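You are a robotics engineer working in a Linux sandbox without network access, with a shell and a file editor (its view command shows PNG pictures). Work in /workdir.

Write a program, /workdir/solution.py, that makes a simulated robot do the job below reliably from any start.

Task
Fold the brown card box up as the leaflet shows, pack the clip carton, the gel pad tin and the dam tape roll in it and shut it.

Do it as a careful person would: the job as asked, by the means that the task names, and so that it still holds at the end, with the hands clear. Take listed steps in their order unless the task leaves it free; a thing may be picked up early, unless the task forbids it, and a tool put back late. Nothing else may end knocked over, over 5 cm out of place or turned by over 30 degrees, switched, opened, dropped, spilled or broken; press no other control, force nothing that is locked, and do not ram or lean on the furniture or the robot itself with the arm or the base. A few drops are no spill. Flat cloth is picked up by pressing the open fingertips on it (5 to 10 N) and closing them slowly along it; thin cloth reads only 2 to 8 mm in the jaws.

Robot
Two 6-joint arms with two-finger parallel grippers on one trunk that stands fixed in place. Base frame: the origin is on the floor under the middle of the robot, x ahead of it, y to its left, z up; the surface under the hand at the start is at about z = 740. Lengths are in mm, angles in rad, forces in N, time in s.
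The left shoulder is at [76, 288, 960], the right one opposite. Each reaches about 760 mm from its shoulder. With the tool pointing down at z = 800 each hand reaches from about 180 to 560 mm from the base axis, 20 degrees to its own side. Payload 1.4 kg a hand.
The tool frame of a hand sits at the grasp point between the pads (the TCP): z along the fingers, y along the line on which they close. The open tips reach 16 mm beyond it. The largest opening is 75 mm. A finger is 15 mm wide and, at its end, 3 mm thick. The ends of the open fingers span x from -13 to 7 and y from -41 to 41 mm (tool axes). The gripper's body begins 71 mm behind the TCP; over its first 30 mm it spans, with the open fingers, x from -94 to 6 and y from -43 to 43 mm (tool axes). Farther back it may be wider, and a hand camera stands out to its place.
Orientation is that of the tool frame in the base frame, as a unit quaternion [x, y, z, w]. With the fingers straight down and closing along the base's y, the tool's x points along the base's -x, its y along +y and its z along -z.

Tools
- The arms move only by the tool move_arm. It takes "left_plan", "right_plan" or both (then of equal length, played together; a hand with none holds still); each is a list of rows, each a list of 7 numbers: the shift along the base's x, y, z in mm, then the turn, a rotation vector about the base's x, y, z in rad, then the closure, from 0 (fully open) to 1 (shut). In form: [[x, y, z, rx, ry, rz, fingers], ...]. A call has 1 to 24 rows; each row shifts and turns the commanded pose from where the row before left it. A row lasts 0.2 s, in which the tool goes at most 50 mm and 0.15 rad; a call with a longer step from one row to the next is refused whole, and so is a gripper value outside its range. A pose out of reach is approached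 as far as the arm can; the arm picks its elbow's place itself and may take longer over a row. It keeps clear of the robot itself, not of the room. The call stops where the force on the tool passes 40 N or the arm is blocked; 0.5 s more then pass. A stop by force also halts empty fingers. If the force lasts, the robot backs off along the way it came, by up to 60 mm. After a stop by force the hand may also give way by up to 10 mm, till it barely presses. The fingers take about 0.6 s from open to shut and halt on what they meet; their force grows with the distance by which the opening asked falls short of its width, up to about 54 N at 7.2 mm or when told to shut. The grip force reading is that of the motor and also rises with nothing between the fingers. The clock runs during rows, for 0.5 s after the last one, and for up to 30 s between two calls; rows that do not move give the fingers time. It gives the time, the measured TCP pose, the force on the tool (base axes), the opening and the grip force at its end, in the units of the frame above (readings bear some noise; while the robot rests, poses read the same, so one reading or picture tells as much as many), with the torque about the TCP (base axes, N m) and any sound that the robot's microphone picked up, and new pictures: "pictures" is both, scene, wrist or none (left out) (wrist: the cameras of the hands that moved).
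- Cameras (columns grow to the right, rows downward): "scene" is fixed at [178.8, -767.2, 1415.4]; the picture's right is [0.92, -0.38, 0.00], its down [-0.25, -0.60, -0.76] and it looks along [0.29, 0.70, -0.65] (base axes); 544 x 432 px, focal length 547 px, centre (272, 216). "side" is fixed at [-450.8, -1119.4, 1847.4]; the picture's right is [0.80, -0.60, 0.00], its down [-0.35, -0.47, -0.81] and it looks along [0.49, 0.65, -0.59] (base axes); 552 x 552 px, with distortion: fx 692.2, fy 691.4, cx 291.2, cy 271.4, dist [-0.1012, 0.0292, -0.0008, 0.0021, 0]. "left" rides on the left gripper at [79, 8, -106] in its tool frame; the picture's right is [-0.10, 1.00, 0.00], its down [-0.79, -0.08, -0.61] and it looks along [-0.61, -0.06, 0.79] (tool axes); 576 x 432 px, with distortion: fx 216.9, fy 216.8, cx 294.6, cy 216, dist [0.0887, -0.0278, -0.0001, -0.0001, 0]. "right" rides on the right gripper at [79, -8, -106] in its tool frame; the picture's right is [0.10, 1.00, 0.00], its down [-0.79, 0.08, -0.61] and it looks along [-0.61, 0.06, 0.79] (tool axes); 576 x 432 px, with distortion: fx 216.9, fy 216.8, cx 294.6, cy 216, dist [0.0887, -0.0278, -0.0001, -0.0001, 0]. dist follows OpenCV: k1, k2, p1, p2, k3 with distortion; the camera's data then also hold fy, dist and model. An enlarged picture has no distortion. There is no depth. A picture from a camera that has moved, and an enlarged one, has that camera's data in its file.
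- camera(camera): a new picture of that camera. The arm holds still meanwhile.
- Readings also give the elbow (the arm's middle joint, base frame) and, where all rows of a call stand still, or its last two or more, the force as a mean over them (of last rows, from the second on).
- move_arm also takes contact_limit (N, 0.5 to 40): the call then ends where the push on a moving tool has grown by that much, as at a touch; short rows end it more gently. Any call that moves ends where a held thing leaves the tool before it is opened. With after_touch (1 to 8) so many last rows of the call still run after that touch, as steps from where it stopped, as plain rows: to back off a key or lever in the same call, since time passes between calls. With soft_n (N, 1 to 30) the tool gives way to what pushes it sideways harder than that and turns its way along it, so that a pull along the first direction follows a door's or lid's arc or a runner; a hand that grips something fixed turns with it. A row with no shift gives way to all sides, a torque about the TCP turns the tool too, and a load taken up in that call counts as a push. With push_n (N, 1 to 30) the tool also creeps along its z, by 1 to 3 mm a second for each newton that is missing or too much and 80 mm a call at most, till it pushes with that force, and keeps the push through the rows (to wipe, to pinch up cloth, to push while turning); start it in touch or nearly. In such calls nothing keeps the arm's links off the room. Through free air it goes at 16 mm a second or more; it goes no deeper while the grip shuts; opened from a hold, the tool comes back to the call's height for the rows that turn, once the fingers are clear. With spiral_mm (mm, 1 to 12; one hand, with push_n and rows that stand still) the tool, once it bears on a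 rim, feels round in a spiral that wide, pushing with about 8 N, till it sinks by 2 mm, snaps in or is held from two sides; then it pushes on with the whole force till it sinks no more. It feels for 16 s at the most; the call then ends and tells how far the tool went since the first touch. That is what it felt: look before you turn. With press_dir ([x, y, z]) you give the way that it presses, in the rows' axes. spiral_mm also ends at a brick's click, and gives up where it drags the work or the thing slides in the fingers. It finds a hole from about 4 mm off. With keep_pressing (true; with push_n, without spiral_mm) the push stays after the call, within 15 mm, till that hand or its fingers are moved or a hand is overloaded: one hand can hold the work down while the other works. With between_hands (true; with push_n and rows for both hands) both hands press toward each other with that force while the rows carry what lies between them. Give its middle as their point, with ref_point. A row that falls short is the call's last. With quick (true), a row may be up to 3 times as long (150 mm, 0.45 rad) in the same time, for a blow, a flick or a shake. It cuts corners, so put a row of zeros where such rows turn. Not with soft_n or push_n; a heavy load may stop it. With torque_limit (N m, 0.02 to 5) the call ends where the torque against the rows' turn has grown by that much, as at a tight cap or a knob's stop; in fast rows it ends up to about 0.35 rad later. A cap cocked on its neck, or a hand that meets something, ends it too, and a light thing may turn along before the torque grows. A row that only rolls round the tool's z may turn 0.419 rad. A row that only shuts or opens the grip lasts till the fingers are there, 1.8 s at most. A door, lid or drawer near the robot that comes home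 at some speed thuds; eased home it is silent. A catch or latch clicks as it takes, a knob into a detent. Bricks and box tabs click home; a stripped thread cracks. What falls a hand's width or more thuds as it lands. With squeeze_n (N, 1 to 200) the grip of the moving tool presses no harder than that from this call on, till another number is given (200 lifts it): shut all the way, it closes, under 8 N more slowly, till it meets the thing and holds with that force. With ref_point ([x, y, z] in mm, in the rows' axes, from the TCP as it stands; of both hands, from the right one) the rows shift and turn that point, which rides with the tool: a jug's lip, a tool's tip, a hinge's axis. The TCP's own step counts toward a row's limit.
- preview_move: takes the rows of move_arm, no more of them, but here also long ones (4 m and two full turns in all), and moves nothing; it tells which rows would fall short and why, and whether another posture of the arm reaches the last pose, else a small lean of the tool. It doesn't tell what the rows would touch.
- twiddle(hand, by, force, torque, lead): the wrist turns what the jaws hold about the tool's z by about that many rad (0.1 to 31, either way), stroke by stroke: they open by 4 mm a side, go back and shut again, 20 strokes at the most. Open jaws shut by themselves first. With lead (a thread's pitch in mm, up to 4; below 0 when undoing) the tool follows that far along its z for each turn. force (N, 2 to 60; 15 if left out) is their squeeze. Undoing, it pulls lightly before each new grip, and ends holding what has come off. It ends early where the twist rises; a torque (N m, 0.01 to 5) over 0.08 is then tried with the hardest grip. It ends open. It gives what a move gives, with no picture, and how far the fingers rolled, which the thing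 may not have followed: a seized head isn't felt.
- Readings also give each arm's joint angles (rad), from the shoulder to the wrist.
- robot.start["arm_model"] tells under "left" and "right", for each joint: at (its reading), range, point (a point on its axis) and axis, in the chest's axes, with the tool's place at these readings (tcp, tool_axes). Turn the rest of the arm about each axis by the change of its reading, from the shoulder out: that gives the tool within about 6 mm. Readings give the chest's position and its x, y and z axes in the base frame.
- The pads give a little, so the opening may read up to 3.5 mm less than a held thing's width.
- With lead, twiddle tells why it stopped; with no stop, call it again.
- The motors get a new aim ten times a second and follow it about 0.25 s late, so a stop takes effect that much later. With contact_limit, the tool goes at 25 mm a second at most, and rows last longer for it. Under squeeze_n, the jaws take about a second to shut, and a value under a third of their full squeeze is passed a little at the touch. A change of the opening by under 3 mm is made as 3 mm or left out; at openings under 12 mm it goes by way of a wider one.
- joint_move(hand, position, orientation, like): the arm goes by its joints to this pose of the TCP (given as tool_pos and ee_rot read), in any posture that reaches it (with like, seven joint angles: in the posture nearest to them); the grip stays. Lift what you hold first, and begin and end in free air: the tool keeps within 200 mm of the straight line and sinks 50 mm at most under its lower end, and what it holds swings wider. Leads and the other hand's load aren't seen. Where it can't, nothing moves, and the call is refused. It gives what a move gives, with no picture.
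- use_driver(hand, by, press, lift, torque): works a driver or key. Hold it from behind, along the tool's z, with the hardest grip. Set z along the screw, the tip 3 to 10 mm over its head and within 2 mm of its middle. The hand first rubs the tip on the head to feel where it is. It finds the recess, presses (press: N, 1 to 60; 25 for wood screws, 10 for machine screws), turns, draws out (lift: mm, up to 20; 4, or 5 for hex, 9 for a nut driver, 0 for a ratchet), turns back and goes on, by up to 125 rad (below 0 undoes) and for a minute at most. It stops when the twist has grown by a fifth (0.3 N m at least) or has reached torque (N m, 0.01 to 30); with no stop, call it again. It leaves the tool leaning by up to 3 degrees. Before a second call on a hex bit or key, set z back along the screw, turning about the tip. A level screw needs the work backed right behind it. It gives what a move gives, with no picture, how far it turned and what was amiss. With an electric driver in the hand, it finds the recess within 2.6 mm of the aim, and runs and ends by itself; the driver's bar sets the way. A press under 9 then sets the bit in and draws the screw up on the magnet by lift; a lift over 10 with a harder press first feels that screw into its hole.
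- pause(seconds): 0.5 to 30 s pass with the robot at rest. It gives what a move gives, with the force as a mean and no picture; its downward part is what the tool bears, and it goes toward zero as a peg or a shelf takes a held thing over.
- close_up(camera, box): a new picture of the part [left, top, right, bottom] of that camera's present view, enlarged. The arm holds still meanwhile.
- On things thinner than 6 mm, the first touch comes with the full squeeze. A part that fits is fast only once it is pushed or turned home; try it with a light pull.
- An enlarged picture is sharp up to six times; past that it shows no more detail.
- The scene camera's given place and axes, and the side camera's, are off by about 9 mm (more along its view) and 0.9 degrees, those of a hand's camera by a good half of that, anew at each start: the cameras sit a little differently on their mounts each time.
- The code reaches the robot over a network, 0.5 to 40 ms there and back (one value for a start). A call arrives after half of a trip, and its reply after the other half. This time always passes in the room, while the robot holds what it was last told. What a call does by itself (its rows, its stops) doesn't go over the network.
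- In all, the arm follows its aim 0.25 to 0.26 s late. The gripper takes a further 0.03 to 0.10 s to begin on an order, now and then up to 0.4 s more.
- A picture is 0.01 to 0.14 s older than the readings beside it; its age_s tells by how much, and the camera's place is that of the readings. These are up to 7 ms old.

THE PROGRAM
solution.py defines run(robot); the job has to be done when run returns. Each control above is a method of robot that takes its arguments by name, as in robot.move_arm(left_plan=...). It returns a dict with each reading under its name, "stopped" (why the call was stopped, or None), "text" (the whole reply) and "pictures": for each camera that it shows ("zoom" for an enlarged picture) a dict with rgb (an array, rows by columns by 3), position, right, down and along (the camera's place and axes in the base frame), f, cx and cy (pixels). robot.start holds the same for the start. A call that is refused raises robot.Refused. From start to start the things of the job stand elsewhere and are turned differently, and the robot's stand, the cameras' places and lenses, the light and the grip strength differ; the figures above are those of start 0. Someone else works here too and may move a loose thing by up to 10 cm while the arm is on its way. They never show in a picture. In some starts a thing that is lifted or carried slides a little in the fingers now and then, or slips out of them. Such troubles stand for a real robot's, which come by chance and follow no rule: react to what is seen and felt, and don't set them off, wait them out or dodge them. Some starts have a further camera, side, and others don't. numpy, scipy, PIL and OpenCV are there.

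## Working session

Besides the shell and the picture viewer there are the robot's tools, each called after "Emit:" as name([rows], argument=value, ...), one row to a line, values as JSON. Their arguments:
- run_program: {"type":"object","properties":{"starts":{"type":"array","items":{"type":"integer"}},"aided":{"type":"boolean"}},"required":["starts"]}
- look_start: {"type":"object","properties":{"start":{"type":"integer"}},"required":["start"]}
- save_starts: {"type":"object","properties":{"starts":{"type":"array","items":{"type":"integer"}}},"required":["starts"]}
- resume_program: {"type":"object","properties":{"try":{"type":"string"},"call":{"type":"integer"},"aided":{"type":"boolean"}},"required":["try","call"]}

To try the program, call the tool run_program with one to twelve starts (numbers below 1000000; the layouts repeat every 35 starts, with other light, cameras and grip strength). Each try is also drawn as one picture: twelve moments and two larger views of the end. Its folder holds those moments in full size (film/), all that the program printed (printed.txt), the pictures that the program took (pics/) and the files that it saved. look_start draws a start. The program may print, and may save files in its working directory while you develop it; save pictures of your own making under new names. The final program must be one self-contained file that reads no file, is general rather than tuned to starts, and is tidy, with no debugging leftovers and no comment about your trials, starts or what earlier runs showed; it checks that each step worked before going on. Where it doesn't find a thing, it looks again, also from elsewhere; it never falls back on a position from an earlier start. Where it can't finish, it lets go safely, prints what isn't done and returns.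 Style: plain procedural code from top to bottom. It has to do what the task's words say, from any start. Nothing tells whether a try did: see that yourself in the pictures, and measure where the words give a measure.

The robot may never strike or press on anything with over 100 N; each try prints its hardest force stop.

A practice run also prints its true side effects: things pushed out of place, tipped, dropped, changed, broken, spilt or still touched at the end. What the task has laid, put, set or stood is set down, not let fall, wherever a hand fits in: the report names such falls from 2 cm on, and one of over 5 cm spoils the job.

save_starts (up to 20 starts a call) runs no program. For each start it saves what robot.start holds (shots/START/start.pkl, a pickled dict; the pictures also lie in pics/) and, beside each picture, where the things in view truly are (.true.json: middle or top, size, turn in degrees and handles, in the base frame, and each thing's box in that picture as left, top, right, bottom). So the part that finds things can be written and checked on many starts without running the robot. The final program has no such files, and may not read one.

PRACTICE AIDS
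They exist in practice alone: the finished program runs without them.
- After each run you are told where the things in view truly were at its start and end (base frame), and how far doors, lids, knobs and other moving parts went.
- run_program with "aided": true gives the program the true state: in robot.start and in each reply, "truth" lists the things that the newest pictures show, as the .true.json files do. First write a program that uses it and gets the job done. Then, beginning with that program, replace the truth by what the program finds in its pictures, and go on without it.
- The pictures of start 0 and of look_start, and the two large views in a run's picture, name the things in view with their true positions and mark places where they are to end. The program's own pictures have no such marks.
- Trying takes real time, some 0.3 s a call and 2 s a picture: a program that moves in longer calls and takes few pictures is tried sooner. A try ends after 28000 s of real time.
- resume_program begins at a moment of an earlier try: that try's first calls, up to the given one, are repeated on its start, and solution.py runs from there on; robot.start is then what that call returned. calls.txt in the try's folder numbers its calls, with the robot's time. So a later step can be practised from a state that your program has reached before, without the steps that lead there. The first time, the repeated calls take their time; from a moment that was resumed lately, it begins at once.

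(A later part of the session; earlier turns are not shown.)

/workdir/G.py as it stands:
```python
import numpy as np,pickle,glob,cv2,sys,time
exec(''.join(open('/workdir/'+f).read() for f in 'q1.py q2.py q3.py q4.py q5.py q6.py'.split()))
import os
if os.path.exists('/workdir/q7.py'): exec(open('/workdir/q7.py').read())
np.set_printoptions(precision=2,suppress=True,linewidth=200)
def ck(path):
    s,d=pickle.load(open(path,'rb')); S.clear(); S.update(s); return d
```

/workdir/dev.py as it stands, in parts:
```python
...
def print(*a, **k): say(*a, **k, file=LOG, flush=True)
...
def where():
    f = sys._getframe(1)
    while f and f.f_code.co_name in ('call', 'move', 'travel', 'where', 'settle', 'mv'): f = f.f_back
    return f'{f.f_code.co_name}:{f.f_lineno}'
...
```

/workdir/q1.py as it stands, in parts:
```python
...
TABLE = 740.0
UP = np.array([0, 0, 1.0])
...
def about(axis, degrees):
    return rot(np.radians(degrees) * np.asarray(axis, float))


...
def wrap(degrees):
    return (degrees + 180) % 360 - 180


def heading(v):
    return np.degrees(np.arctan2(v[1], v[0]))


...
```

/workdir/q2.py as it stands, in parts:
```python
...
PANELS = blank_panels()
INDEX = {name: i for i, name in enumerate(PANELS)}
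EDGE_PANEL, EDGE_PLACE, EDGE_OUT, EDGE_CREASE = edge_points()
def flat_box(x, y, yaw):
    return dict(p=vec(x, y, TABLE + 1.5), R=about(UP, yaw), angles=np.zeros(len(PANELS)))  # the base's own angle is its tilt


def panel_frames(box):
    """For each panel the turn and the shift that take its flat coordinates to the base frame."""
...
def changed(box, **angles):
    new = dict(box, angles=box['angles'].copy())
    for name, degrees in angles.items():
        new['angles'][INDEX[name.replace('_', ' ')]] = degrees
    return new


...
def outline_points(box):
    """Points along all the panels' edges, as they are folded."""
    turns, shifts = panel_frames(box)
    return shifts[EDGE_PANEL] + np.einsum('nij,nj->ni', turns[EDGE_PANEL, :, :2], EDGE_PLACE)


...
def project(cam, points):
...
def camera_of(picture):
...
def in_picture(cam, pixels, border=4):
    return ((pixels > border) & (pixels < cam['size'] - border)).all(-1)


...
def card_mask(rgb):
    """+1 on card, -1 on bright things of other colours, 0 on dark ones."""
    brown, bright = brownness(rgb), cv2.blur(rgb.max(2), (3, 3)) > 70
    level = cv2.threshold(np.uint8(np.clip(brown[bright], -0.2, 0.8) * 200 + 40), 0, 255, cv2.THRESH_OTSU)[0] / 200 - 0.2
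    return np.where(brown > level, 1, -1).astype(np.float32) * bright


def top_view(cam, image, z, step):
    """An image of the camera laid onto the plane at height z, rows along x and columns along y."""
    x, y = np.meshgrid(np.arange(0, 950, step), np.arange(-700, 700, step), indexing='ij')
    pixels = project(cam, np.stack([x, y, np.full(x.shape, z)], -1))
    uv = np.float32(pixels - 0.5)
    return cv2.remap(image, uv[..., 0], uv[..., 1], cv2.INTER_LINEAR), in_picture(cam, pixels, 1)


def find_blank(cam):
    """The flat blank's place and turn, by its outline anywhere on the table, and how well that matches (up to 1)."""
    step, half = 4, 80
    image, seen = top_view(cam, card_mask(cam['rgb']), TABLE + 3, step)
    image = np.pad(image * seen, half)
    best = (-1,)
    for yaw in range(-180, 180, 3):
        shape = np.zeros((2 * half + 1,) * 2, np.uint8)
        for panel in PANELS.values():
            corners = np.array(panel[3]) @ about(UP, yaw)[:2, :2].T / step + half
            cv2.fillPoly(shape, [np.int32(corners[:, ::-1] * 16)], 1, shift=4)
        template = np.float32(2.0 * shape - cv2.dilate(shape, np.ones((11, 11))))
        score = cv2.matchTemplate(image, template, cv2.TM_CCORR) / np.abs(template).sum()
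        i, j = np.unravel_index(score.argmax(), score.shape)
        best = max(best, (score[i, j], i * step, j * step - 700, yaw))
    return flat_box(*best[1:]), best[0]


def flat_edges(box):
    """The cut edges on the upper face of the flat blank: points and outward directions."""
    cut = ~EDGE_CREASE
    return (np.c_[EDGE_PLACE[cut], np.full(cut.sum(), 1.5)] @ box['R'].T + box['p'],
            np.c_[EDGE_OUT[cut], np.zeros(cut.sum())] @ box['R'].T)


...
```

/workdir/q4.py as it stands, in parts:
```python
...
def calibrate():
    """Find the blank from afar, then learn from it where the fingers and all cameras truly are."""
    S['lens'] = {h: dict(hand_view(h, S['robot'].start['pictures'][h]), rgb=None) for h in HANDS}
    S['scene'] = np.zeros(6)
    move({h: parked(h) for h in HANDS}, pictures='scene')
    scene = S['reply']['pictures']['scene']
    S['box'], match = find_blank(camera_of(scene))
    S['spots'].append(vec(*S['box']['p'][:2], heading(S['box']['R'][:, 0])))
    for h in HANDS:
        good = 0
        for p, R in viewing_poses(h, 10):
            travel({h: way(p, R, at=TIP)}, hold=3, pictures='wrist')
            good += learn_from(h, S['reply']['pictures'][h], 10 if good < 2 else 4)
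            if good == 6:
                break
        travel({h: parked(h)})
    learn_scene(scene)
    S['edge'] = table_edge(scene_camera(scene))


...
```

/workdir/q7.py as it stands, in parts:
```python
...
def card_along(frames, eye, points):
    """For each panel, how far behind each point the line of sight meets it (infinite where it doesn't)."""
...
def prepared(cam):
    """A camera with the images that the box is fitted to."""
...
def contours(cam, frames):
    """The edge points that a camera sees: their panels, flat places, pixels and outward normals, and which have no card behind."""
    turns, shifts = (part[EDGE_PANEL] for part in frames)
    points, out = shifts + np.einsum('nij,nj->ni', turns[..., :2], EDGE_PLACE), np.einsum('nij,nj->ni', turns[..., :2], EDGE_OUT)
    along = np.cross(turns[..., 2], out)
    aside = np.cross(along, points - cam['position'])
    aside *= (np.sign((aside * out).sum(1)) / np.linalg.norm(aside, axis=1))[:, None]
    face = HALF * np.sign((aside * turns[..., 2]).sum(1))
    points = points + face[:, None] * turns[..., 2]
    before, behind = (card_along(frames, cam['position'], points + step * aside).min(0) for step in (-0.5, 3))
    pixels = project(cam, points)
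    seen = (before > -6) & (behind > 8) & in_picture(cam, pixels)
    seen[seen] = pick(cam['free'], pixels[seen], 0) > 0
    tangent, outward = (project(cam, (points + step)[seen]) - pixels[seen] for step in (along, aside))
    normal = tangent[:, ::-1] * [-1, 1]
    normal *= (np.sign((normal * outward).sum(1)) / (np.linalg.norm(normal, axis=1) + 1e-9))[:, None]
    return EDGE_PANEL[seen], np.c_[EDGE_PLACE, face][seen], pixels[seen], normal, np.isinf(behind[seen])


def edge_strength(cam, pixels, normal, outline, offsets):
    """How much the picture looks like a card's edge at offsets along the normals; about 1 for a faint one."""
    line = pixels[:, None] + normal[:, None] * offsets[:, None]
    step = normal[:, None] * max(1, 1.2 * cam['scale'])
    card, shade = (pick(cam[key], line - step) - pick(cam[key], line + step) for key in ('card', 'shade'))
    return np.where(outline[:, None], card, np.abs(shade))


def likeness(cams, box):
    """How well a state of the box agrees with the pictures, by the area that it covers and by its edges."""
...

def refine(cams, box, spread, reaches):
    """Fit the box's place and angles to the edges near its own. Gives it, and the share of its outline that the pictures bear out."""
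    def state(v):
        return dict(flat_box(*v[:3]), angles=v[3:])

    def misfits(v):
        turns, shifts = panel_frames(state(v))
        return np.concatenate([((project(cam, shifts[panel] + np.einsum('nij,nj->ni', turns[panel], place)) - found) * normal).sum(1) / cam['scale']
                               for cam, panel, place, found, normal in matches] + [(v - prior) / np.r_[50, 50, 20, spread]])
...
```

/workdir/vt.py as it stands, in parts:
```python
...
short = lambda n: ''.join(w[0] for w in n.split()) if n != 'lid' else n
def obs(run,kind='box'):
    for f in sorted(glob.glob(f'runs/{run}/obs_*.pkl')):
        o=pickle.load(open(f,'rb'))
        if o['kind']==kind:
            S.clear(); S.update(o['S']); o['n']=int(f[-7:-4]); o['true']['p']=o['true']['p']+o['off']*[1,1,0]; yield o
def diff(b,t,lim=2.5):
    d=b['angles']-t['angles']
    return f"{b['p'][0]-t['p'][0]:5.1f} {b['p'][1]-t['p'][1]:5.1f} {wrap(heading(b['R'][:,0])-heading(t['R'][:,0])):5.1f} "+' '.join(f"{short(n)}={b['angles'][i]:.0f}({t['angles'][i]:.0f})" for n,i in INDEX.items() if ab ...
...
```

```bash
cd /workdir && cat q6.py dry.py
```

```text
# ---------------------------------------------------------------- carrying the things

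SIZES = {'clip carton': (70, 45, 21), 'gel pad tin': (51, 51, 19), 'dam tape roll': (54, 54, 18)}
PACKED = {'clip carton': (46, 2), 'gel pad tin': (-8, 26), 'dam tape roll': (-45, -20)}  # places on the box's base
SQUEEZE = 14
GRASP = 20  # the TCP's height over a held thing's underside


def is_round(name):
    return SIZES[name][0] == SIZES[name][1]


def thing_points(name, spot):
    """Points round the lower and the upper rim of a thing at a spot (x, y, z of its underside, turn)."""
    length, width, height = SIZES[name]
    ring = np.array([polar(1, degrees)[::2] for degrees in range(0, 360, 15)])
    if not is_round(name):
        ring /= np.abs(ring).max(1, keepdims=True)
    ring = ring * [length / 2, width / 2]
    return np.vstack([np.c_[ring, np.full(len(ring), z)] for z in (0, height)]) @ about(UP, spot[3]).T + spot[:3]


def obstacles(name):
    """Points on the raised parts of the box and on the other things."""
    points = outline_points(S['box'])
    return np.vstack([points[points[:, 2] > TABLE + 8]] + [thing_points(n, spot) for n, spot in S['things'].items() if n != name])


def holds_at(hand, name, spot, lean, opening, points):
    """The turns of the hand that can hold a thing at a spot, each with a mark for its reach and its room. A spot's turn may be left open."""
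    p, options = spot[:3] + GRASP * UP, []
    for turn in np.arange(-180, 180, 15) if is_round(name) or np.isnan(spot[3]) else spot[3] + vec(0, 180):
        R = about(UP, turn) @ tool(0, *lean)
        reach = min(ease(hand, p + lift * UP, R) for lift in (0, 75))
        if reach > 0.2:
            options.append((min(reach, clearance(p, R, opening, points) / 6), turn, R))
    return options


def route(hand, name, first, last):
    """Way points for a held thing between two poses of the TCP, as low over the table as the box and the other things allow."""
    points, options = obstacles(name), []
    far = points[:, 0].max() + 70
    for corners in ([], [(far, first[0][1]), (far, last[0][1])]):
        corners = np.array([first[0][:2], *corners, last[0][:2]])
        lengths = np.r_[0, np.cumsum(np.linalg.norm(np.diff(corners, axis=0), axis=1) + 1e-6)]
        parts, poses = np.linspace(0, 1, int(lengths[-1] / 30) + 6), []
        for part, (_, turned) in zip(parts, between(hand, *[(p + R @ TIP, R) for p, R in (first, last)], parts)):
            R = about(UP, heading(turned[:, 1]) - heading(first[1][:, 1])) @ first[1]
            p = vec(*(np.interp(part * lengths[-1], lengths, corners[:, i]) for i in (0, 1)), TABLE + GRASP + 18)
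            under = points[np.linalg.norm(points[:, :2] - p[:2], axis=1) < SIZES[name][0] / 2 + 25, 2]
            p[2] = max(p[2], under.max(initial=0) + GRASP + 14)
            while clearance(p, R, SIZES[name][1], points) < 12:
                p[2] += 8
            poses.append((p, R))
        heights = [p[2] for p, _ in poses]
        poses = [(vec(*p[:2], max(heights[max(i - 1, 0):i + 2])), R) for i, (p, R) in enumerate(poses)]
        if all(ease(hand, *pose) > 0.1 for pose in poses):
            options.append((max(heights) + lengths[-1] / 20, [way(*pose) for pose in poses]))
    return min(options, key=lambda option: option[0], default=(0, None))[1]


def plan_carry(name, goal):
    """The hand that suits best, and its axes at the start and at the goal. None where there is no way."""
    spot, points, options = S['things'][name], obstacles(name), []
    for lean in [(out, across) for across in (0, -8, 8, -16, 16) for out in (0, 15, -15, 30, -30, -42)]:
        for hand in HANDS:
            firsts = holds_at(hand, name, spot, lean, SIZES[name][1] + 16, points)
            lasts = holds_at(hand, name, goal, lean, SIZES[name][1] + 5, points) if firsts else []
            options += [(min(a[0], b[0]) - abs(lean[0]) / 100 - abs(lean[1]) / 30 - abs(wrap(a[1] - b[1])) / 600, hand, a[2], b[2]) for a in firsts for b in lasts]
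        if options and max(option[0] for option in options) > 0.75:
            break
    for score, hand, first, last in sorted(options, key=lambda option: -option[0])[:40:2]:
        if score > -0.6 and route(hand, name, (spot[:3] + GRASP * UP, first), (goal[:3] + GRASP * UP, last)):
            return hand, first, last


def carry(name, goal):
    """Pick a thing up and set it down at a spot."""
    width = SIZES[name][1]
    for _ in range(4):
        spot, plan = S['things'][name], plan_carry(name, goal)
        if plan is None:
            raise Trouble(f'no hand can carry the {name}')
        hand, first, last = plan
        travel({OTHER[hand]: parked(OTHER[hand]), hand: way(spot[:3] + (GRASP + 75) * UP, first, 0, at=np.zeros(3))}, hold=3)
        find_thing(name, hand)
        twist = 0 if is_round(name) else wrap(2 * (S['things'][name][3] - spot[3])) / 2
        if np.linalg.norm(S['things'][name][:2] - spot[:2]) < 10 and abs(twist) < 8:
            break
    else:
        raise Trouble(f'the {name} does not stay in its place')
    p, end, first = S['things'][name][:3] + GRASP * UP, goal[:3] + GRASP * UP, about(UP, twist) @ first
    path = route(hand, name, (p, first), (end, last))
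    if path is None:
        raise Trouble(f'there is no way for the {name}')
    move({hand: way(p + 30 * UP, first, closure(min(width + 18, 75)))})
    settle(hand, within=1.5)
    move({hand: way(p)}, speed=60)
    move({hand: way(grip=1)}, hold=6, squeeze_n=SQUEEZE)
    if not width - 8 < S['reply'][hand + '_width'] < width + 3:
        raise Trouble(f'the hand missed the {name}')
    move({hand: path + [way(end + 28 * UP, last)]}, speed=120)
    settle(hand)
    move({hand: [way(end), way(force=-1.5 * UP)]}, speed=40)
    S['things'][name] = vec(*goal[:3], heading(last[:, 1]) - 90)
    move({hand: [way(force=np.zeros(3)), way(grip=closure(width + 6), seconds=0.8), way(seconds=0.6), way(end + 70 * UP)]}, speed=80, squeeze_n=200)


def in_the_way(spot, place):
    """Whether a thing at this spot would be where the box is worked on, or where it passes on its way to a place."""
    swept = np.vstack([outline_points(on_the_way(place, part))[::3] for part in np.linspace(0, 1, 12)])
    return -385 < spot[1] < 330 or np.linalg.norm(swept[:, :2] - spot[:2], axis=1).min() < 65


def set_aside(name, place):
    """Carry a thing to the nearest free spot beside the working room."""
    here = S['things'][name]
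    spots = [vec(x, y, TABLE, np.nan) for x in np.arange(max(S['edge'] + 60, 300), 580, 35) for y in (-410, -450, -490, 350, 400, 450, 490)]
    spots = [spot for spot in spots if not in_the_way(spot, place)
             and all(np.linalg.norm(spot[:2] - other[:2]) > 100 for n, other in S['things'].items() if n != name)]
    for spot in sorted(spots, key=lambda spot: np.linalg.norm(spot[:2] - here[:2]) + abs(spot[0] - 420))[:8]:
        if plan_carry(name, spot):
            return carry(name, spot)
    raise Trouble(f'there is no free spot for the {name}')


def packed_spot(name):
    box = S['box']
    return vec(*(box['p'] + box['R'] @ [*PACKED[name], 1.5]), heading(box['R'][:, 1]))


def is_packed(name):
    points = (thing_points(name, S['things'][name]) - S['box']['p']) @ S['box']['R']
    return np.abs(points[:, 0]).max() < 78 and np.abs(points[:, 1] - 2).max() < 55


# ---------------------------------------------------------------- the job

def attempt(step, *arguments):
    """Try a step, draw back if it goes wrong, and look at the box."""
    before = S['box']
    try:
        step(*arguments)
    except (Trouble, S['robot'].Refused) as trouble:
        print(f'Trying again: {trouble}')
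        back_off()
    observe(before)


def clear_table(place):
    for name in SIZES:
        for _ in range(4):
            if not in_the_way(S['things'][name], place):
                break
            attempt(set_aside, name, place)
            find_things()
        else:
            raise Trouble(f'the {name} is in the way')


def bring_box(place, reach=18, turn=6):
    """Get the box to lie level at a place (x, y, turn)."""
    for _ in range(7):
        if lies_at(place, reach, turn) and angle('base') < 8:
            return
        if angle('back wall') > 20:
            attempt(shift_by_front, place)
        else:
            attempt(shift_by_side if max(angle('left side'), angle('right side')) > 70 else slide_blank, place)
    raise Trouble('the box could not be brought to its working place')


def fold(step, name, least, place):
    """Repeat a step, with the box at its place, until the panel is seen to stand at the least angle."""
    for _ in range(4):
        if angle(name) >= least:
            return
        if step is fold_wing:
            attempt(hold_front, place)
        else:
            bring_box(place)
        if step is not fold_wing or S['busy']:
            attempt(step, name)
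    if angle(name) < least:
        raise Trouble(f'the {name} is not folded')


def places():
    x = max(365, S['edge'] + 95)
    return vec(320, 0, -90), vec(x, 0, 0), vec(max(375, S['edge'] + 60), -30, 0)


def stage_start():
    calibrate()
    find_things()
    clear_table(places()[0])
    bring_box(places()[0], 12, 5)
    recheck_calibration()


def stage_sides():
    for name in ('left side', 'right side'):
        fold(pry_up, name, 11, places()[0])
        fold(push_over, name, 76, places()[0])


def stage_ears():
    for name in ('left back ear', 'right back ear', 'left front ear', 'right front ear'):
        fold(fold_ear, name, 84, vec(358, 0, 0))


def stage_front():
    fold(pry_up, 'inner wall', 11, places()[1])
    fold(roll_front, 'inner wall', 80, places()[1])
    fold(press_tabs, 'wall top', 88, places()[1])


def stage_back():
    fold(raise_back, 'back wall', 25, places()[1])
    fold(fold_wing, 'left lid wing', 82, vec(440, -150, 5))
    fold(fold_wing, 'right lid wing', 82, vec(400, -120, 20))
    attempt(shift_by_front, places()[2])
    fold(fold_flap, 'lid flap', 55, places()[2])


def stage_pack():
    for name in SIZES:
        for _ in range(4):
            bring_box(places()[2])
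            find_things()
            if is_packed(name):
                break
            attempt(carry, name, packed_spot(name))
        else:
            raise Trouble(f'the {name} is not packed')


def stage_shut():
    fold(shut_lid, 'lid', 86, places()[2])
    travel({h: parked(h) for h in HANDS})
"""python dry.py LAYOUTS [-v] [-eEDGE]: plays all stages with ideal outcomes"""
import sys,pickle,numpy as np,os,io,contextlib,json,glob,time
from scipy.spatial.transform import Rotation as Rot
G={}; exec(''.join(open('/workdir/'+f).read() for f in 'q1.py q2.py q3.py q4.py q5.py q6.py'.split()),G); S=G['S']
np.set_printoptions(precision=0,suppress=True,linewidth=200)
EDGES=dict(zip(range(23),[176,180,176,212,324,310,284,290,300,220,164,244,172,212,316,188,184,220,140,232,232,290,188]))
class Fake:
    class Refused(Exception): pass
    def __getattr__(s,n): return lambda **kw: dict(S['reply'],stopped=None,text='click')
om=G['move']
GX,GY=[a.ravel() for a in np.meshgrid(np.arange(-140,140,8.),np.arange(-180,290,8.))]
def surface():
    T,t=G['panel_frames'](S['box'])
    return np.vstack([G['outline_points'](S['box'])]+[np.c_[GX,GY][G['within'](p[3],GX,GY)]@T[i][:,:2].T+t[i] for i,p in enumerate(G['PANELS'].values())])
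SEEN=set()
def mv(ways,**kw):
    w={h:x if isinstance(x,list) else [x] for h,x in ways.items()}
    path=G['sample'](w,kw.get('speed',200),kw.get('turn',.65)); info=[]; pts=surface(); bad=False
    fr=sys._getframe(1); trav=fr.f_code.co_name=='travel'
    while fr.f_code.co_name in('travel','lift_off','let_go','hold_down','take_from_end','grip_card'): fr=fr.f_back
    ln=f'{fr.f_lineno} {fr.f_code.co_name}{" travel"*trav}'
    for h in path:
        m=min(G['margin'](h,s['p'],s['R']) for s in path[h]); e=min((G['balls'](s['p'],s['R'])[:,0]-G['BALLS'][:,3]).min() for s in path[h])
        c=min(G['clearance'](s['p'],s['R'],75*(1-s['grip']),pts[np.linalg.norm((pts-s['p']-s['R']@[0,0,16])@s['R']*[1,0.4,1],axis=1)>32]) for s in path[h]) if trav else 99
        info.append(f'{h[0]} m={m:.2f} x={e:.0f} c={c:.0f}'); bad|=m<.08 or e<145 or c<2
    n=len(next(iter(path.values()))); pose=lambda h,i:(path[h][i] if h in path else S['arm'][h])
    g=min(G['gap_between'](*[G['balls'](pose(h,i)['p'],pose(h,i)['R']) for h in G['HANDS']]) for i in range(n)); bad|=g<15
    if (bad and ln not in SEEN) or '-v' in sys.argv: print(f"{'!!' if bad else '  '} {STEP[0]} {ln} {info} gap={g:.0f} {[np.round(path[h][-1]['p']) for h in path]}")
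    if bad and '-a' not in sys.argv: SEEN.add(ln)
    try: om(ways,**kw)
    except G['Trouble'] as e:
        print('   ',ln,e)
        for h in path: S['arm'][h].update(path[h][-1])
    r=S['reply']=dict(S['reply']); S['n']=S.get('n',0)+1
    for h in path:
        a=S['arm'][h]; q=G['joints_for'](h,a['p'],a['R'])
        if q is None: continue
        p,R=G['forward'](h,q)[:2]
        r[h+'_tool_pos']=p; r[h+'_ee_rot']=Rot.from_matrix(R).as_quat(); r[h+'_width']={14:sys._getframe(1).f_locals.get('width'),12:50}.get(kw.get('squeeze_n'),6)
G['move']=mv; STEP=['']
for n in ('settle','find_thing'): G[n]=lambda *a,**k:None
G['observe']=lambda *a:G['travel']({h:G['looking'](h) for h in G['HANDS'] if h not in S['busy']})
G['find_things']=lambda *a:G['travel']({h:G['parked'](h) for h in G['HANDS']})
def attempt(step,*a):
    STEP[0]=f'{step.__name__}({a[0]})'; t=time.time()
    try: step(*a)
    except G['Trouble'] as e: print('TROUBLE',STEP[0],e)
    G['observe'](); LOG.append(step.__name__[:9]+(f'[{time.time()-t:.0f}s]' if time.time()-t>5 else ''))
G['attempt']=attempt
last=([a[2:] for a in sys.argv if a[:2]=='-s']+['shut'])[0]
for n in eval(sys.argv[1]):
    st=pickle.load(open(f'/workdir/shots/{n}/start.pkl','rb')); T={}; LOG=[]
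    for f in glob.glob(f'/workdir/shots/{n}/pics/*.true.json'):
        for t in json.load(open(f))['things']: T[t['name']]=t
    F=Fake(); F.start=st; G['begin'](F); b=T['brown card box']; S['box']=G['flat_box'](*b['centre'][:2],b['yaw']); S['edge']=EDGES[n]
    S['things']={k:np.array([*T[k]['centre'][:2],740,T[k]['yaw']]) for k in G['SIZES']}
    print('== layout',n); G['move']({h:G['parked'](h) for h in G['HANDS']})
    try:
        G['clear_table'](G['places']()[0]); G['bring_box'](G['places']()[0],12,5); print(LOG,{k[:3]:v for k,v in S['things'].items()})
        for s in ['sides','ears','front','back','pack','shut'][:['start','sides','ears','front','back','pack','shut'].index(last)]: G['stage_'+s]()
    except G['Trouble'] as e: print('GAVE UP',e,LOG)
```

```bash
cd /workdir && cat > /tmp/a.py <<'E'
exec(open('vt.py').read().split("if __name__")[0])
print(' '*30,' '.join(f'{short(n):>4}' for n in INDEX))
for run in ['064_start12','072_start12','064_start8','063_start4','070_start12']:
    print(run)
    for o in obs(run):
        t=o['true']; e=o['S']['box']
        print(f"{o['n']:3} {o['step'][:26]:26}",' '.join(f'{a:4.0f}' for a in t['angles']), f"  {t['p'][0]:.0f} {t['p'][1]:.0f} {heading(t['R'][:,0]):.1f} | d {t['p'][0]-e['p'][0]:.0f} {t['p'][1]-e['p'][1]:.0f} {wrap(heading(t['R'][:,0])-heading(e['R'][:,0])):.1f}", o['S'].get('busy') or '')
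E
python /tmp/a.py
```

```text
                                  b   fw   wt   iw   bw  lid   lf   rs  rfe  rbe  rlw   ls  lfe  lbe  llw
064_start12
  3 set_aside clip carton         0   -0   -0   -0   -0   -0    0    0   -0    0    0    0   -0    0    0   318 -39 -86.0 | d 0 0 0.3 
  6 set_aside gel pad tin         0   -0   -0   -0   -0   -0    0    0   -0    0    0    0   -0    0    0   318 -39 -86.0 | d 0 0 0.0 
  9 set_aside dam tape roll       0   -0   -0   -0   -0   -0    0    0   -0    0    0    0   -0    0    0   318 -39 -86.0 | d 0 0 0.0 
 11 slide_blank [320.   0. -90    0    0   -0   -0   -0    0    0    0    0    0    0    0    0    0    0   319 -2 -87.0 | d -2 -6 2.5 
 12 pry_up left side              0    0   -0   -0   -0   -0    0    0    0    0    0   17    0    0    0   320 -2 -87.0 | d 1 0 0.4 
 13 push_over left side           0    0   -0   -0    0   -0    0    0    0    0    0   83   -1   -1    0   320 -1 -87.0 | d 0 1 -0.0 
 14 pry_up right side             0    0   -0   -0    0   -0    0   20   -0    0    0   83   -1   -1    0   321 -2 -87.4 | d 1 -1 -0.3 
 15 push_over right side          0    0   -0   -0    0   -0    0   84   -1   -1    0   83   -1   -1    0   322 -3 -87.2 | d 1 -1 0.1 
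 16 shift_by_side [358.   0.      0    0   -0   -0    0   -0    0   84   -1   -1    0   83   -1   -0    0   355 2 0.0 | d -3 2 -0.0 
 17 fold_ear left back ear        0   -0   -0    0    0   -0    0   84   -1   -1    0   84   -1   90    0   354 2 0.3 | d -1 0 0.3 
 18 fold_ear right back ear       0    0   -0    0   -0   -0    0   82   -1   83    0   84   -1   90    0   352 2 1.5 | d -2 0 1.2 
 19 fold_ear right back ear       0   -0   -0    1    0   -0    0   83   -1   90    0   84   -1   90    0   353 3 1.7 | d 1 0 0.2 
 20 fold_ear left front ear       0    0   -0    0   -0    0    0   83   -1   90    0   84   91   90    0   353 2 1.2 | d 0 -0 -0.6 
 21 fold_ear right front ear      0    0   -0    0   -0    0    0   80   81   90    0   84   91   90    0   350 2 -1.2 | d -4 0 -2.4 
 22 fold_ear right front ear      0    1   -0    0   -0    0    0   83   90   90    0   84   91   90    0   350 1 -0.9 | d 0 -1 0.3 
 23 pry_up inner wall             0   -0   -1   14    0   -0    0   84   90   89    0   84   91   90    0   351 1 -1.2 | d 1 0 -0.3 
 24 roll_front inner wall         0   52   33   74    0   -0    0   84   89   89    0   84   90   90    1   347 3 -0.4 | d -3 2 0.8 
 25 shift_by_side [365.   0.      0   48   33   74   -0    0    0   84   89   89    0   84   90   90    1   365 -2 1.0 | d -0 -2 1.0 
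 26 roll_front inner wall         0   48   33   74   -0    0    0   84   89   89    0   84   90   90    1   365 -2 1.0 | d 0 0 0.0 
 27 roll_front inner wall         0   17   32   80    0   -0    0   79   85   89    0   84   90   90    1   362 -2 1.1 | d -2 -0 0.1 
 28 roll_front inner wall         0   13   28   72    0   -0    0   79   84   89    0   84   90   90    1   361 -2 1.6 | d -2 1 0.5 
072_start12
 24 roll_front inner wall         0   90   83   96    0   -0    0   89   90   89    0   91   90   90    0   348 6 0.3 | d -2 5 1.5 
 25 press_tabs wall top           0   89   89   90   -0   -0    0   89   90   89    0   91   90   90    0   348 6 0.2 | d 0 0 -0.1 
 26 raise_back back wall         43   89   89   90   43   -0    0   89   90   89    0   91   90   89    0   350 5 0.0 | d 2 -1 -0.2 
 27 hold_front [ 440. -150.       0   90   89   92   39   -0    0   89   90   88    0   91   90   89    0   438 -135 6.3 | d -2 15 1.3 {'right'}
 28 fold_wing left lid wing       0   90   89   91   38   -0    1   89   90   88    0   91   90   89   89   441 -141 7.5 | d 2 -6 1.2 {'right'}
 29 hold_front [ 400. -120.       0   90   89   91   38   -0    1   89   90   88    0   91   90   89   89   406 -123 18.8 | d 6 -3 -1.2 {'right'}
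 30 fold_wing right lid wing      0   90   89   91   38   -1   -1   89   90   88   89   91   90   89   89   404 -123 19.3 | d -1 0 0.6 {'right'}
 31 shift_by_front [375. -30.     0   89   88   91   38   -1   -1   89   90   88   89   91   90   89   89   381 -30 0.8 | d 6 0 0.8 
 32 fold_flap lid flap            0   89   88   91   38   -0   67   89   90   88   89   91   90   89   89   381 -32 1.0 | d 1 -3 0.2 
 35 carry clip carton             0   89   88   91   38   -0   67   89   90   88   89   91   90   89   89   382 -33 1.2 | d 1 -0 0.2 
 39 carry gel pad tin             0   89   88   91   38   -0   67   89   90   88   89   91   90   89   89   382 -33 1.2 | d 0 0 0.0 
 43 carry dam tape roll           0   89   88   91   38   -0   66   89   90   88   89   91   90   89   89   382 -33 1.2 | d 0 0 0.0 
 45 shut_lid lid                  0   89   88   91   87   92   88   89   90   89   89   91   90   90   89   382 -33 0.9 | d -0 0 -0.4 
064_start8
  3 set_aside clip carton         0   -0   -0    0   -0   -0    0   -0   -0    0    0   -0   -0    0    0   403 43 -71.0 | d 0 0 -0.3 
  6 set_aside gel pad tin         0   -0   -0    0   -0   -0    0   -0   -0    0    0   -0   -0    0    0   403 43 -71.0 | d 0 0 0.0 
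  8 slide_blank [320.   0. -90    0    0    0    0   -0    0    0    0    0    0    0    0    0    0    0   320 0 -86.0 | d 5 -1 3.8 
  9 pry_up left side              0    0    0    0    0   -0    0    0    0    0    0   20    0    0    0   320 2 -85.6 | d 0 2 0.1 
 10 push_over left side           0    0   -0    0    0   -0    0    0    0    0    0   83   -1   -1    0   320 2 -85.8 | d 0 0 -0.2 
 11 pry_up right side             0    0   -0   -0    0   -0    0   16    0    0    0   83   -1   -1    0   321 1 -86.0 | d 1 -1 -0.2 
 12 push_over right side          0    0   -0   -0    0   -0    0   83   -1   -1    0   83   -1   -1    0   322 0 -86.0 | d 1 -1 0.0 
 13 shift_by_side [358.   0.      0    0   -0   -0    0   -0    0   83   -1   -1    0   82   -1   -1    0   354 2 -1.2 | d -4 2 -1.2 
 14 fold_ear left back ear        0   -0   -0    0    0    0    0   83   -1   -1    0   83   -1   90    0   354 2 -1.2 | d -0 0 0.0 
 15 fold_ear right back ear       0    0   -0    0   -0   -0    0   80   -1   82    0   83   -1   90    0   348 2 1.7 | d -6 0 2.9 
 16 fold_ear right back ear       0   -0   -0    0    0   -0    0   82   -1   90    0   83   -1   90    0   348 2 1.7 | d 0 0 0.0 
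 17 fold_ear left front ear       0    0   -0    0   -0    0    0   82   -0   90    0   84   91   90    0   348 2 1.5 | d 0 -0 -0.3 
 18 fold_ear right front ear      0    0   -0    0   -0    0    0   83   84   90    0   83   91   90    0   347 2 1.2 | d -0 0 -0.3 
 19 fold_ear right front ear      0    1   -0    0   -0    0    0   83   89   90    0   83   91   90    0   348 1 0.8 | d 1 -1 -0.4 
 20 pry_up inner wall             0   -0   -1   14    0    0    0   83   88   90    0   83   90   90    0   348 0 0.9 | d -0 -1 0.1 
 21 roll_front inner wall         0   50    1   14    0    0    0   83   89   90    0   84   90   90    0   347 30 2.0 | d -0 29 1.2 
 22 shift_by_side [365.   0.      0   50    1   14   -0    0    0   83   89   90    0   84   90   90    0   368 1 0.8 | d 3 1 0.8 
 23 roll_front inner wall         0   52   35   69    0   -0    0   83   89   89    0   84   90   90    1   369 1 0.8 | d 1 0 0.0 
 24 roll_front inner wall         0   17   35   78    0   -0    0   79   85   89    0   84   90   90    1   369 1 0.2 | d 0 -0 -0.6 
 25 roll_front inner wall         0   13   28   69    0   -0    0   80   83   89    0   84   90   90    1   369 1 0.2 | d 0 0 0.0 
063_start4
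  4 set_aside clip carton         0   -0   -0   -0   -0   -0    0    0   -0    0    0    0   -0    0    0   451 49 -97.0 | d 0 0 -0.6 
  7 set_aside gel pad tin         0   -0   -0   -0   -0   -0    0    0   -0    0    0    0   -0    0    0   451 49 -97.0 | d 0 0 0.0 
 10 set_aside dam tape roll       0   -0   -0   -0   -0   -0    0    0   -0    0    0    0   -0    0    0   451 49 -97.0 | d 0 0 0.0 
 12 slide_blank [320.   0. -90    0   -0   -0   -0   -0    0    1   -0    0    1    0    0    0    0    0   323 9 -91.6 | d 6 9 0.0 
 13 pry_up left side              0   -0   -0   -0    0   -0    1    0    0    1    0   16    0    0    0   324 14 -90.9 | d 1 5 -0.2 
 14 push_over left side           0   -0   -0   -0   -0    0    1    0    0    1    0   79   -1   -1    0   325 15 -90.9 | d 1 1 0.0 
 15 pry_up right side             0   -0   -0   -0   -0   -0    1   20    0    1    0   79   -1   -1    0   326 14 -91.7 | d 0 -1 -0.8 
 16 push_over right side          0   -0   -0   -0    0   -0    1   80   -1   -1    0   79   -1   -1    0   326 14 -91.8 | d 1 -0 -0.1 
 17 shift_by_side [362.   0.      0    0   -0   -0   -0   -0    0   80   -1   -1    0   79   -1   -1    0   358 2 -2.4 | d -4 2 -2.4 
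 18 fold_ear left back ear        0   -1    0    1    0   -0    0   80   -1   -1    0   78   -1   86    0   360 2 -2.9 | d 2 0 -0.6 
 19 fold_ear right back ear       0    0   -0    0   -0   -0    0   71   -1   82    0   78   -1   86    0   352 3 0.6 | d -8 1 3.5 
 20 fold_ear right back ear       0    0   -0   -0    0   -0    0   69   -1   86    0   78   -1   86    0   348 -14 1.0 | d -4 -17 0.5 
 21 shift_by_side [362.   0.      0    0   -0   -0   -0   -0    0   69   -1   86    0   79   -1   86    0   363 -1 0.0 | d 1 -1 0.0 
 22 fold_ear left front ear       0    0   -0   -0   -0    0    0   69   -1   86    0   80   90   86    0   363 -1 0.0 | d 0 0 0.0 
 23 fold_ear right front ear      0    0   -0    0   -0    0    0   69   -1   86    0   79   90   86    0   354 26 1.7 | d -9 27 1.7 
 24 shift_by_side [362.   0.      0    0   -0    0   -0    0    0   69   -1   86    0   80   90   86    0   366 2 0.9 | d 4 2 0.9 
 25 fold_ear right front ear      0    0   -0    0    0    0    0   69   -1   86    0   79   90   86    0   357 28 2.6 | d -9 26 1.7 
 26 shift_by_side [362.   0.      0    0   -0    0   -0    0    0   69   -1   86    0   80   90   86    0   365 2 0.3 | d 3 2 0.3 
 27 fold_ear right front ear      0    0   -0    0   -0    0    0   69   -1   86    0   79   90   86    0   355 28 2.9 | d -10 26 2.6 
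 28 shift_by_side [362.   0.      0    0   -0    0   -0    0    0   69   -1   86    0   80   90   86    0   365 2 0.9 | d 3 2 0.9 
 29 fold_ear right front ear      0    0   -0    0   -0    0    0   69   -1   85    1   79   90   86    0   357 28 2.9 | d -8 26 2.1 
070_start12
 24 roll_front inner wall         0   90   76  103    0   -0    0   88   90   89    0   90   90   90    0   363 -5 2.8 | d 13 -6 4.0 
 25 press_tabs wall top           0   89   90   90   -0   -0    0   89   90   89    0   90   90   90    0   363 -5 2.8 | d 0 0 0.0 
 26 raise_back back wall         42   89   89   90   42   -0    0   89   90   89    0   90   90   89    0   363 -5 3.0 | d 0 0 0.2 
 27 hold_front [ 440. -150.      42   89   89   90   42   -0    0   89   90   89    0   90   90   89    0   363 -5 3.0 | d 0 0 0.0 
 28 hold_front [ 440. -150.      42   89   89   90   42   -0    0   89   90   89    0   90   90   89    0   363 -5 3.0 | d 0 0 0.0 
 29 hold_front [ 440. -150.      42   89   89   90   42   -0    0   89   90   89    0   90   90   89    0   363 -5 3.0 | d 0 0 0.0 
 30 hold_front [ 440. -150.      42   89   89   90   42   -0    0   89   90   89    0   90   90   89    0   363 -5 3.0 | d 0 0 0.0 
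```

```bash
cd /workdir && python - <<'E'
s=open('q7.py').read()
a=s.index('def refine('); 
s=s[:a]+'''def refine(cams, box, loose, reaches):
    """Fit the box's place and its loose angles to the edges near its own. Gives it, and the share of its outline that the pictures bear out.

    Each picture may also shift a little, as its camera is not known exactly."""
    def state(v):
        angles = box['angles'].copy()
        angles[index] = v[3:3 + len(index)]
        return dict(flat_box(*v[:3]), angles=angles)

    def misfits(v):
        turns, shifts = panel_frames(state(v))
        return np.concatenate([(((project(cam, shifts[panel] + np.einsum('nij,nj->ni', turns[panel], place)) - found) / cam['scale'] + slip) * normal).sum(1)
                               for (cam, panel, place, found, normal), slip in zip(matches, v[3 + len(index):].reshape(-1, 2))] + [(v - prior) / spread])

    index = [INDEX[name] for name in loose]
    values = prior = np.r_[box['p'][:2], heading(box['R'][:, 0]), box['angles'][index], np.zeros(2 * len(cams))]
    spread = np.r_[50, 50, 20, list(loose.values()), np.full(2 * len(cams), SLIP)]
    for reach in reaches:
        matches, outlines, count = [], [], 0
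        for cam, slip in zip(cams, values[3 + len(index):].reshape(-1, 2)):
            panel, place, pixels, normal, outline = contours(cam, panel_frames(state(values)))
            pixels = pixels + slip * cam['scale']
            offsets = np.arange(-reach * cam['scale'] - 1, reach * cam['scale'] + 1.1, 0.5)
            strength = edge_strength(cam, pixels, normal, outline, offsets)
            k = np.clip((strength * np.exp(-0.5 * (offsets / reach / cam['scale']) ** 2)).argmax(1), 1, len(offsets) - 2)
            a, b, c = (strength[np.arange(len(k)), k + i] for i in (-1, 0, 1))
            found = pixels + normal * (offsets[k] + np.clip(0.25 * (a - c) / np.minimum(a - 2 * b + c, -1e-6), -0.5, 0.5))[:, None]
            ok = (b > 0.6) & (outline | (reach < 7))
            matches.append((cam, panel[ok], place[ok], found[ok], normal[ok]))
            outlines.append(outline[ok])
            count += outline.sum()
        outline, errors = np.concatenate(outlines), misfits(values)
        slopes = np.column_stack([misfits(values + step) - errors for step in np.eye(len(values)) / 100]) * 100
        change = np.zeros(len(values))
        for _ in range(5):
            left = (errors + slopes @ change)[:len(outline)]
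            weights = np.r_[np.where(outline, 0.5, INNER) / np.hypot(1, left / (reach / 4)), np.ones(len(values))]
            change = -np.linalg.lstsq(slopes * weights[:, None], errors * weights, rcond=None)[0]
        values = values + change
    return state(values), (outline & (np.abs(left) < 1.8)).sum() / (count + 20)


def outcomes(box, name):
    """The states that work on a panel may have left, and how freely (degrees) each angle may differ from them."""
    if name in ('inner wall', 'wall top'):
        rolls = [(wall, top, inner) for wall in (0, 15, 33, 50, 70) for top, inner in ((0, 0), (0, 16), (15, 45), (33, 72), (52, 62))]
        return ([changed(box, front_wall=a, wall_top=b, inner_wall=c) for a, b, c in rolls + [(90, 82, 98)]],
                {'front wall': 5, 'wall top': 0.5, 'inner wall': 2, 'left side': 1, 'right side': 1})
    if name == 'lid':
        return ([changed(box, back_wall=wall, lid=lid) for wall in (40, 55, 72, 88) for lid in (0, 18, 36, 54, 72, 90)],
                {'back wall': 3, 'lid': 5, 'lid flap': 1})
    if name == 'back wall':
        return [changed(box, back_wall=wall, base=tilt) for wall in range(0, 60, 10) for tilt in (0, wall)], {'back wall': 5}
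    if name in PANELS:
        return [changed(box, **{name: degrees}) for degrees in range(0, 115, 8)], {name: 5} | ({PANELS[name][0]: 1} if 'ear' in name else {})
    return [], {}


def fit_box(cams, expected, name):
    """The state of the box that the pictures show, starting from the expected one, and the share of its outline that they bear out."""
    box, share = refine(cams, expected, {}, (16, 10, 6, 4))
    if share < 0.45:
        guesses = [box, refine(cams, search_box(cams[0], expected)[0], {}, (10, 6, 4))[0]]
        box = max(guesses, key=lambda guess: likeness(cams, guess))
    guesses, loose = outcomes(box, name)
    if box['angles'][INDEX['back wall']] > 20 or box['angles'][0] > 0:
        guesses += [changed(box, base=tilt) for tilt in (0, box['angles'][INDEX['back wall']])]
    guesses = [box] + sorted(guesses, key=lambda guess: -likeness(cams, guess))[:2]
    fits = [refine(cams, guess, loose | ({'base': 5} if guess['angles'][0] > 0 else {}), (8, 5, 3, 3)) for guess in guesses]
    return max(fits, key=lambda fit: likeness(cams, fit[0]))


HALF = 1.3
SLIP = 0.3
INNER = 0.25
OUTLINES = np.flatnonzero(EDGE_PANEL == len(PANELS) - 1).max() + 1
'''
s=s.replace('''    before, behind = (card_along(frames, cam['position'], points + step * aside).min(0) for step in (-0.5, 3))
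    pixels = project(cam, points)
    seen = (before > -6) & (behind > 8) & in_picture(cam, pixels)
''','''    before, behind = (card_along(frames, cam['position'], points + step * aside) for step in (-0.5, 3))
    before[EDGE_PANEL, np.arange(len(points))] = np.inf
    pixels, behind = project(cam, points), behind.min(0)
    seen = (before.min(0) > -3) & (behind > 8) & in_picture(cam, pixels)
''')
open('q7.py','w').write(s)

s=open('q2.py').read()
a=s.index('def find_blank('); b=s.index('def flat_edges(')
s=s[:a]+'''def search_box(cam, box):
    """The box's place and turn, by its outline anywhere on the table, and how well that matches (up to 1)."""
    step, half, eye = 4, 85, cam['position']
    image, seen = top_view(cam, card_mask(cam['rgb']), TABLE + 3, step)
    image = np.pad(image * seen, half)
    best = (-1,)
    for yaw in range(-180, 180, 3):
        shape = np.zeros((2 * half + 1,) * 2, np.uint8)
        for turn, shift, panel in zip(*panel_frames(dict(box, R=about(UP, yaw))), PANELS.values()):
            rays = shift + np.array(panel[3]) @ turn[:, :2].T - eye
            corners = (eye + rays * (TABLE + 3 - eye[2]) / rays[:, 2:] - box['p']) / step + half
            cv2.fillPoly(shape, [np.int32(corners[:, 1::-1] * 16)], 1, shift=4)
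        template = np.float32(2.0 * shape - cv2.dilate(shape, np.ones((11, 11))))
        score = cv2.matchTemplate(image, template, cv2.TM_CCORR) / np.abs(template).sum()
        i, j = np.unravel_index(score.argmax(), score.shape)
        best = max(best, (score[i, j], i * step, j * step - 700, yaw))
    return dict(flat_box(*best[1:]), angles=box['angles']), best[0]


'''+s[b:]
open('q2.py','w').write(s)
s=open('q4.py').read()
s=s.replace("find_blank(camera_of(scene))","search_box(camera_of(scene), flat_box(400, 0, 0))")
open('q4.py','w').write(s)
E
cat > vt2.py <<'E'
"""python vt2.py RUNS mode [K=V..]: chain of fits"""
exec(open('vt.py').read().split("if __name__")[0])
for a in sys.argv[3:]: exec(a)
def pose(b): return np.r_[b['p'][:2],heading(b['R'][:,0])]
def cams_of(o,mode): return [prepared(c) for c in {'w':o['wide'],'c':o['close'],'m':o['close'][:1]+o['wide'][1:],'h':o['wide'][1:],'hc':o['close'][1:],'s':o['close'][:1]}[mode]]
if __name__=='__main__':
  for run in sys.argv[1].split(','):
    print(run); mine=None
    for o in obs(run):
        e,bf=o['S']['box'],o['before'][0]
        if mine is None: mine=bf
        ch=np.abs(e['angles']-bf['angles'])>.01
        exp=dict(e,angles=np.where(ch,e['angles'],mine['angles']))
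        name=o['step'].split(' ',1)[1]
        t=time.time(); cams=cams_of(o,sys.argv[2]); mine,sup=fit_box(cams,exp,name)
        print(f"{o['n']:3} {o['step'][:24]:24} {time.time()-t:.1f}s {sup:.2f}",diff(mine,o['true'],2))
E
python vt2.py 064_start12,072_start12,064_start8 m
```

```text
064_start12
  3 set_aside clip carton    0.8s 0.76   0.3   0.8  -0.3 
  6 set_aside gel pad tin    0.9s 0.67  -0.3   0.9  -0.2 
  9 set_aside dam tape roll  0.7s 0.75   0.9   1.3  -0.3 
 11 slide_blank [320.   0. - 0.7s 0.75   0.9   1.2  -0.5 
 12 pry_up left side         1.6s 0.78   0.3   1.7  -0.2 
 13 push_over left side      1.6s 0.75   1.3   1.3  -0.3 
 14 pry_up right side        1.7s 0.79   1.3   1.2  -0.1 
 15 push_over right side     1.5s 0.77   2.0   1.1  -0.2 
 16 shift_by_side [358.   0. 0.7s 0.81   1.2   1.0  -0.4 
 17 fold_ear left back ear   1.7s 0.82   1.7   0.9  -0.5 
 18 fold_ear right back ear  2.0s 0.83   1.7   0.9  -0.4 
 19 fold_ear right back ear  2.0s 0.84   1.4   1.0  -0.4 
 20 fold_ear left front ear  1.6s 0.84   1.3   0.5  -0.3 
 21 fold_ear right front ear 2.0s 0.86   1.6   0.4  -0.0 rfe=84(81)
 22 fold_ear right front ear 2.0s 0.86   1.5   1.0  -0.6 rfe=94(90)
 23 pry_up inner wall        2.3s 0.88   0.8   0.3  -0.5 fw=5(-0) iw=-0(14) rfe=94(90)
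 24 roll_front inner wall    4.4s 0.76   2.4   0.8   0.0 fw=49(52) wt=52(33) iw=58(74)
 25 shift_by_side [365.   0. 0.5s 0.66   2.2   0.6   0.1 wt=52(33) iw=58(74) rs=86(84)
 26 roll_front inner wall    1.6s 0.77   2.0   0.3  -0.0 fw=44(48) wt=52(33) iw=59(74)
 27 roll_front inner wall    3.6s 0.66   1.6   0.4  -0.2 fw=13(17) wt=52(32) iw=62(80) rs=87(79) rfe=90(85)
 28 roll_front inner wall    4.2s 0.76   3.0   0.7  -0.1 wt=33(28) iw=69(72) rs=83(79) rfe=90(84)
072_start12
 24 roll_front inner wall    4.9s 0.81   2.0   1.3  -0.3 iw=99(96)
 25 press_tabs wall top      2.5s 0.80   1.0   1.3  -0.3 wt=82(89) iw=99(90)
 26 raise_back back wall     2.0s 0.79   1.1   1.0  -0.2 wt=82(89) iw=99(90)
 27 hold_front [ 440. -150.  1.1s 0.57   0.5   0.8  -0.2 wt=82(89) iw=99(92) bw=43(39)
 28 fold_wing left lid wing  2.6s 0.28  -1.5  29.2   0.3 wt=82(89) iw=99(91) bw=43(38) lid=4(-0) llw=96(89)
 29 hold_front [ 400. -120.  3.0s 0.28   0.7   3.1   0.6 wt=82(89) iw=99(91) bw=43(38) lid=4(-0) llw=96(89)
 30 fold_wing right lid wing 3.2s 0.29   1.0   4.9   0.8 wt=82(89) iw=99(91) bw=43(38) lid=4(-1) rlw=94(89) llw=96(89)
 31 shift_by_front [375. -30 1.6s 0.61   0.9   1.3  -0.3 wt=82(88) iw=99(91) bw=43(38) lid=4(-1) rlw=94(89) llw=96(89)
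 32 fold_flap lid flap       2.2s 0.58   0.6   2.2   0.0 wt=82(88) iw=99(91) bw=43(38) lid=4(-0) lf=39(67) rlw=94(89) llw=96(89)
 35 carry clip carton        1.7s 0.64   0.6   1.1   0.0 wt=82(88) iw=99(91) bw=43(38) lid=4(-0) lf=39(67) rlw=94(89) llw=96(89)
 39 carry gel pad tin        1.5s 0.64   0.3   1.3   0.1 wt=82(88) iw=99(91) bw=43(38) lid=4(-0) lf=39(67) rlw=94(89) llw=96(89)
 43 carry dam tape roll      1.5s 0.61   0.1   2.2  -0.1 wt=82(88) iw=99(91) bw=43(38) lid=4(-0) lf=39(66) rlw=94(89) llw=96(89)
 45 shut_lid lid             2.6s 0.86   1.7   1.4  -0.4 wt=82(88) iw=99(91) lid=89(92) lf=90(88)
064_start8
  3 set_aside clip carton    0.7s 0.87  -0.3   0.3   0.3 
  6 set_aside gel pad tin    0.6s 0.90  -0.0   0.2   0.3 
  8 slide_blank [320.   0. - 0.6s 0.85   0.2  -0.5   0.2 
  9 pry_up left side         1.2s 0.82  -0.1  -0.0   0.2 
 10 push_over left side      1.8s 0.83   0.2  -0.2   0.3 
 11 pry_up right side        1.8s 0.82  -0.0  -0.3   0.0 
 12 push_over right side     1.7s 0.82   0.2  -0.2   0.0 
 13 shift_by_side [358.   0. 0.6s 0.88   0.9  -0.4   0.3 
 14 fold_ear left back ear   1.8s 0.87   1.1  -0.5   0.3 
 15 fold_ear right back ear  2.0s 0.88   1.1  -0.9   0.0 
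 16 fold_ear right back ear  1.9s 0.89   0.6  -0.9   0.1 
 17 fold_ear left front ear  1.9s 0.90   0.6  -0.7   0.2 
 18 fold_ear right front ear 1.8s 0.92   0.6  -0.7  -0.0 
 19 fold_ear right front ear 2.0s 0.87   1.1  -0.2   0.1 
 20 pry_up inner wall        2.5s 0.87   0.6  -1.0  -0.1 
 21 roll_front inner wall    4.1s 0.88   0.7  -0.6   0.4 iw=18(14)
 22 shift_by_side [365.   0. 0.8s 0.89   0.1  -0.0   0.2 iw=18(14)
 23 roll_front inner wall    4.3s 0.90   1.0  -0.5   0.5 iw=72(69)
 24 roll_front inner wall    4.9s 0.79   0.9  -0.3   0.3 rs=86(79) rfe=90(85)
 25 roll_front inner wall    4.8s 0.79   0.7  -0.3   0.4 wt=33(28) iw=65(69) rs=84(80) rfe=90(83)
```

```bash
cd /workdir && cat > vd.py <<'E'
"""python vd.py RUN n,n mode [true|fit]: draws"""
exec(open('vt2.py').read().split("for a in sys.argv")[0]+open('vt2.py').read().split("exec(a)")[1].split("if __name__")[0])
rows=[]
for o in obs(sys.argv[1]):
    if o['n'] in eval('['+sys.argv[2]+']'):
        cams=cams_of(o,sys.argv[3]); b=o['true']
        if len(sys.argv)>4: b=fit_box(cams,o['S']['box'],o['step'].split(' ',1)[1])[0]; print(diff(b,o['true']))
        ims=[]
        for cam in cams:
            px=project(cam,outline_points(b)); lo=np.clip(px.min(0)-20,0,cam['size']); hi=np.clip(px.max(0)+20,0,cam['size']); f=min(640/(hi-lo)[0],480/(hi-lo)[1])
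            im=cv2.warpAffine(cam['rgb'][...,::-1],np.array([[f,0,(.5-lo[0])*f-.5],[0,f,(.5-lo[1])*f-.5]]),(640,480),flags=cv2.INTER_CUBIC); _,_,px,n,ol=contours(cam,panel_frames(b))
            for p,q in zip(px,ol): cv2.circle(im,tuple(np.int32(((p-lo)*f-.5)*16)),14,(0,0,255) if q else (0,255,0),-1,cv2.LINE_AA,4)
            ims.append(im)
        rows.append(np.hstack(ims+[ims[0]*0]*(3-len(ims))))
cv2.imwrite('pics/s.png',np.vstack(rows))
E
python vd.py 072_start12 27,28,32 m
```

```text
(no output)
```

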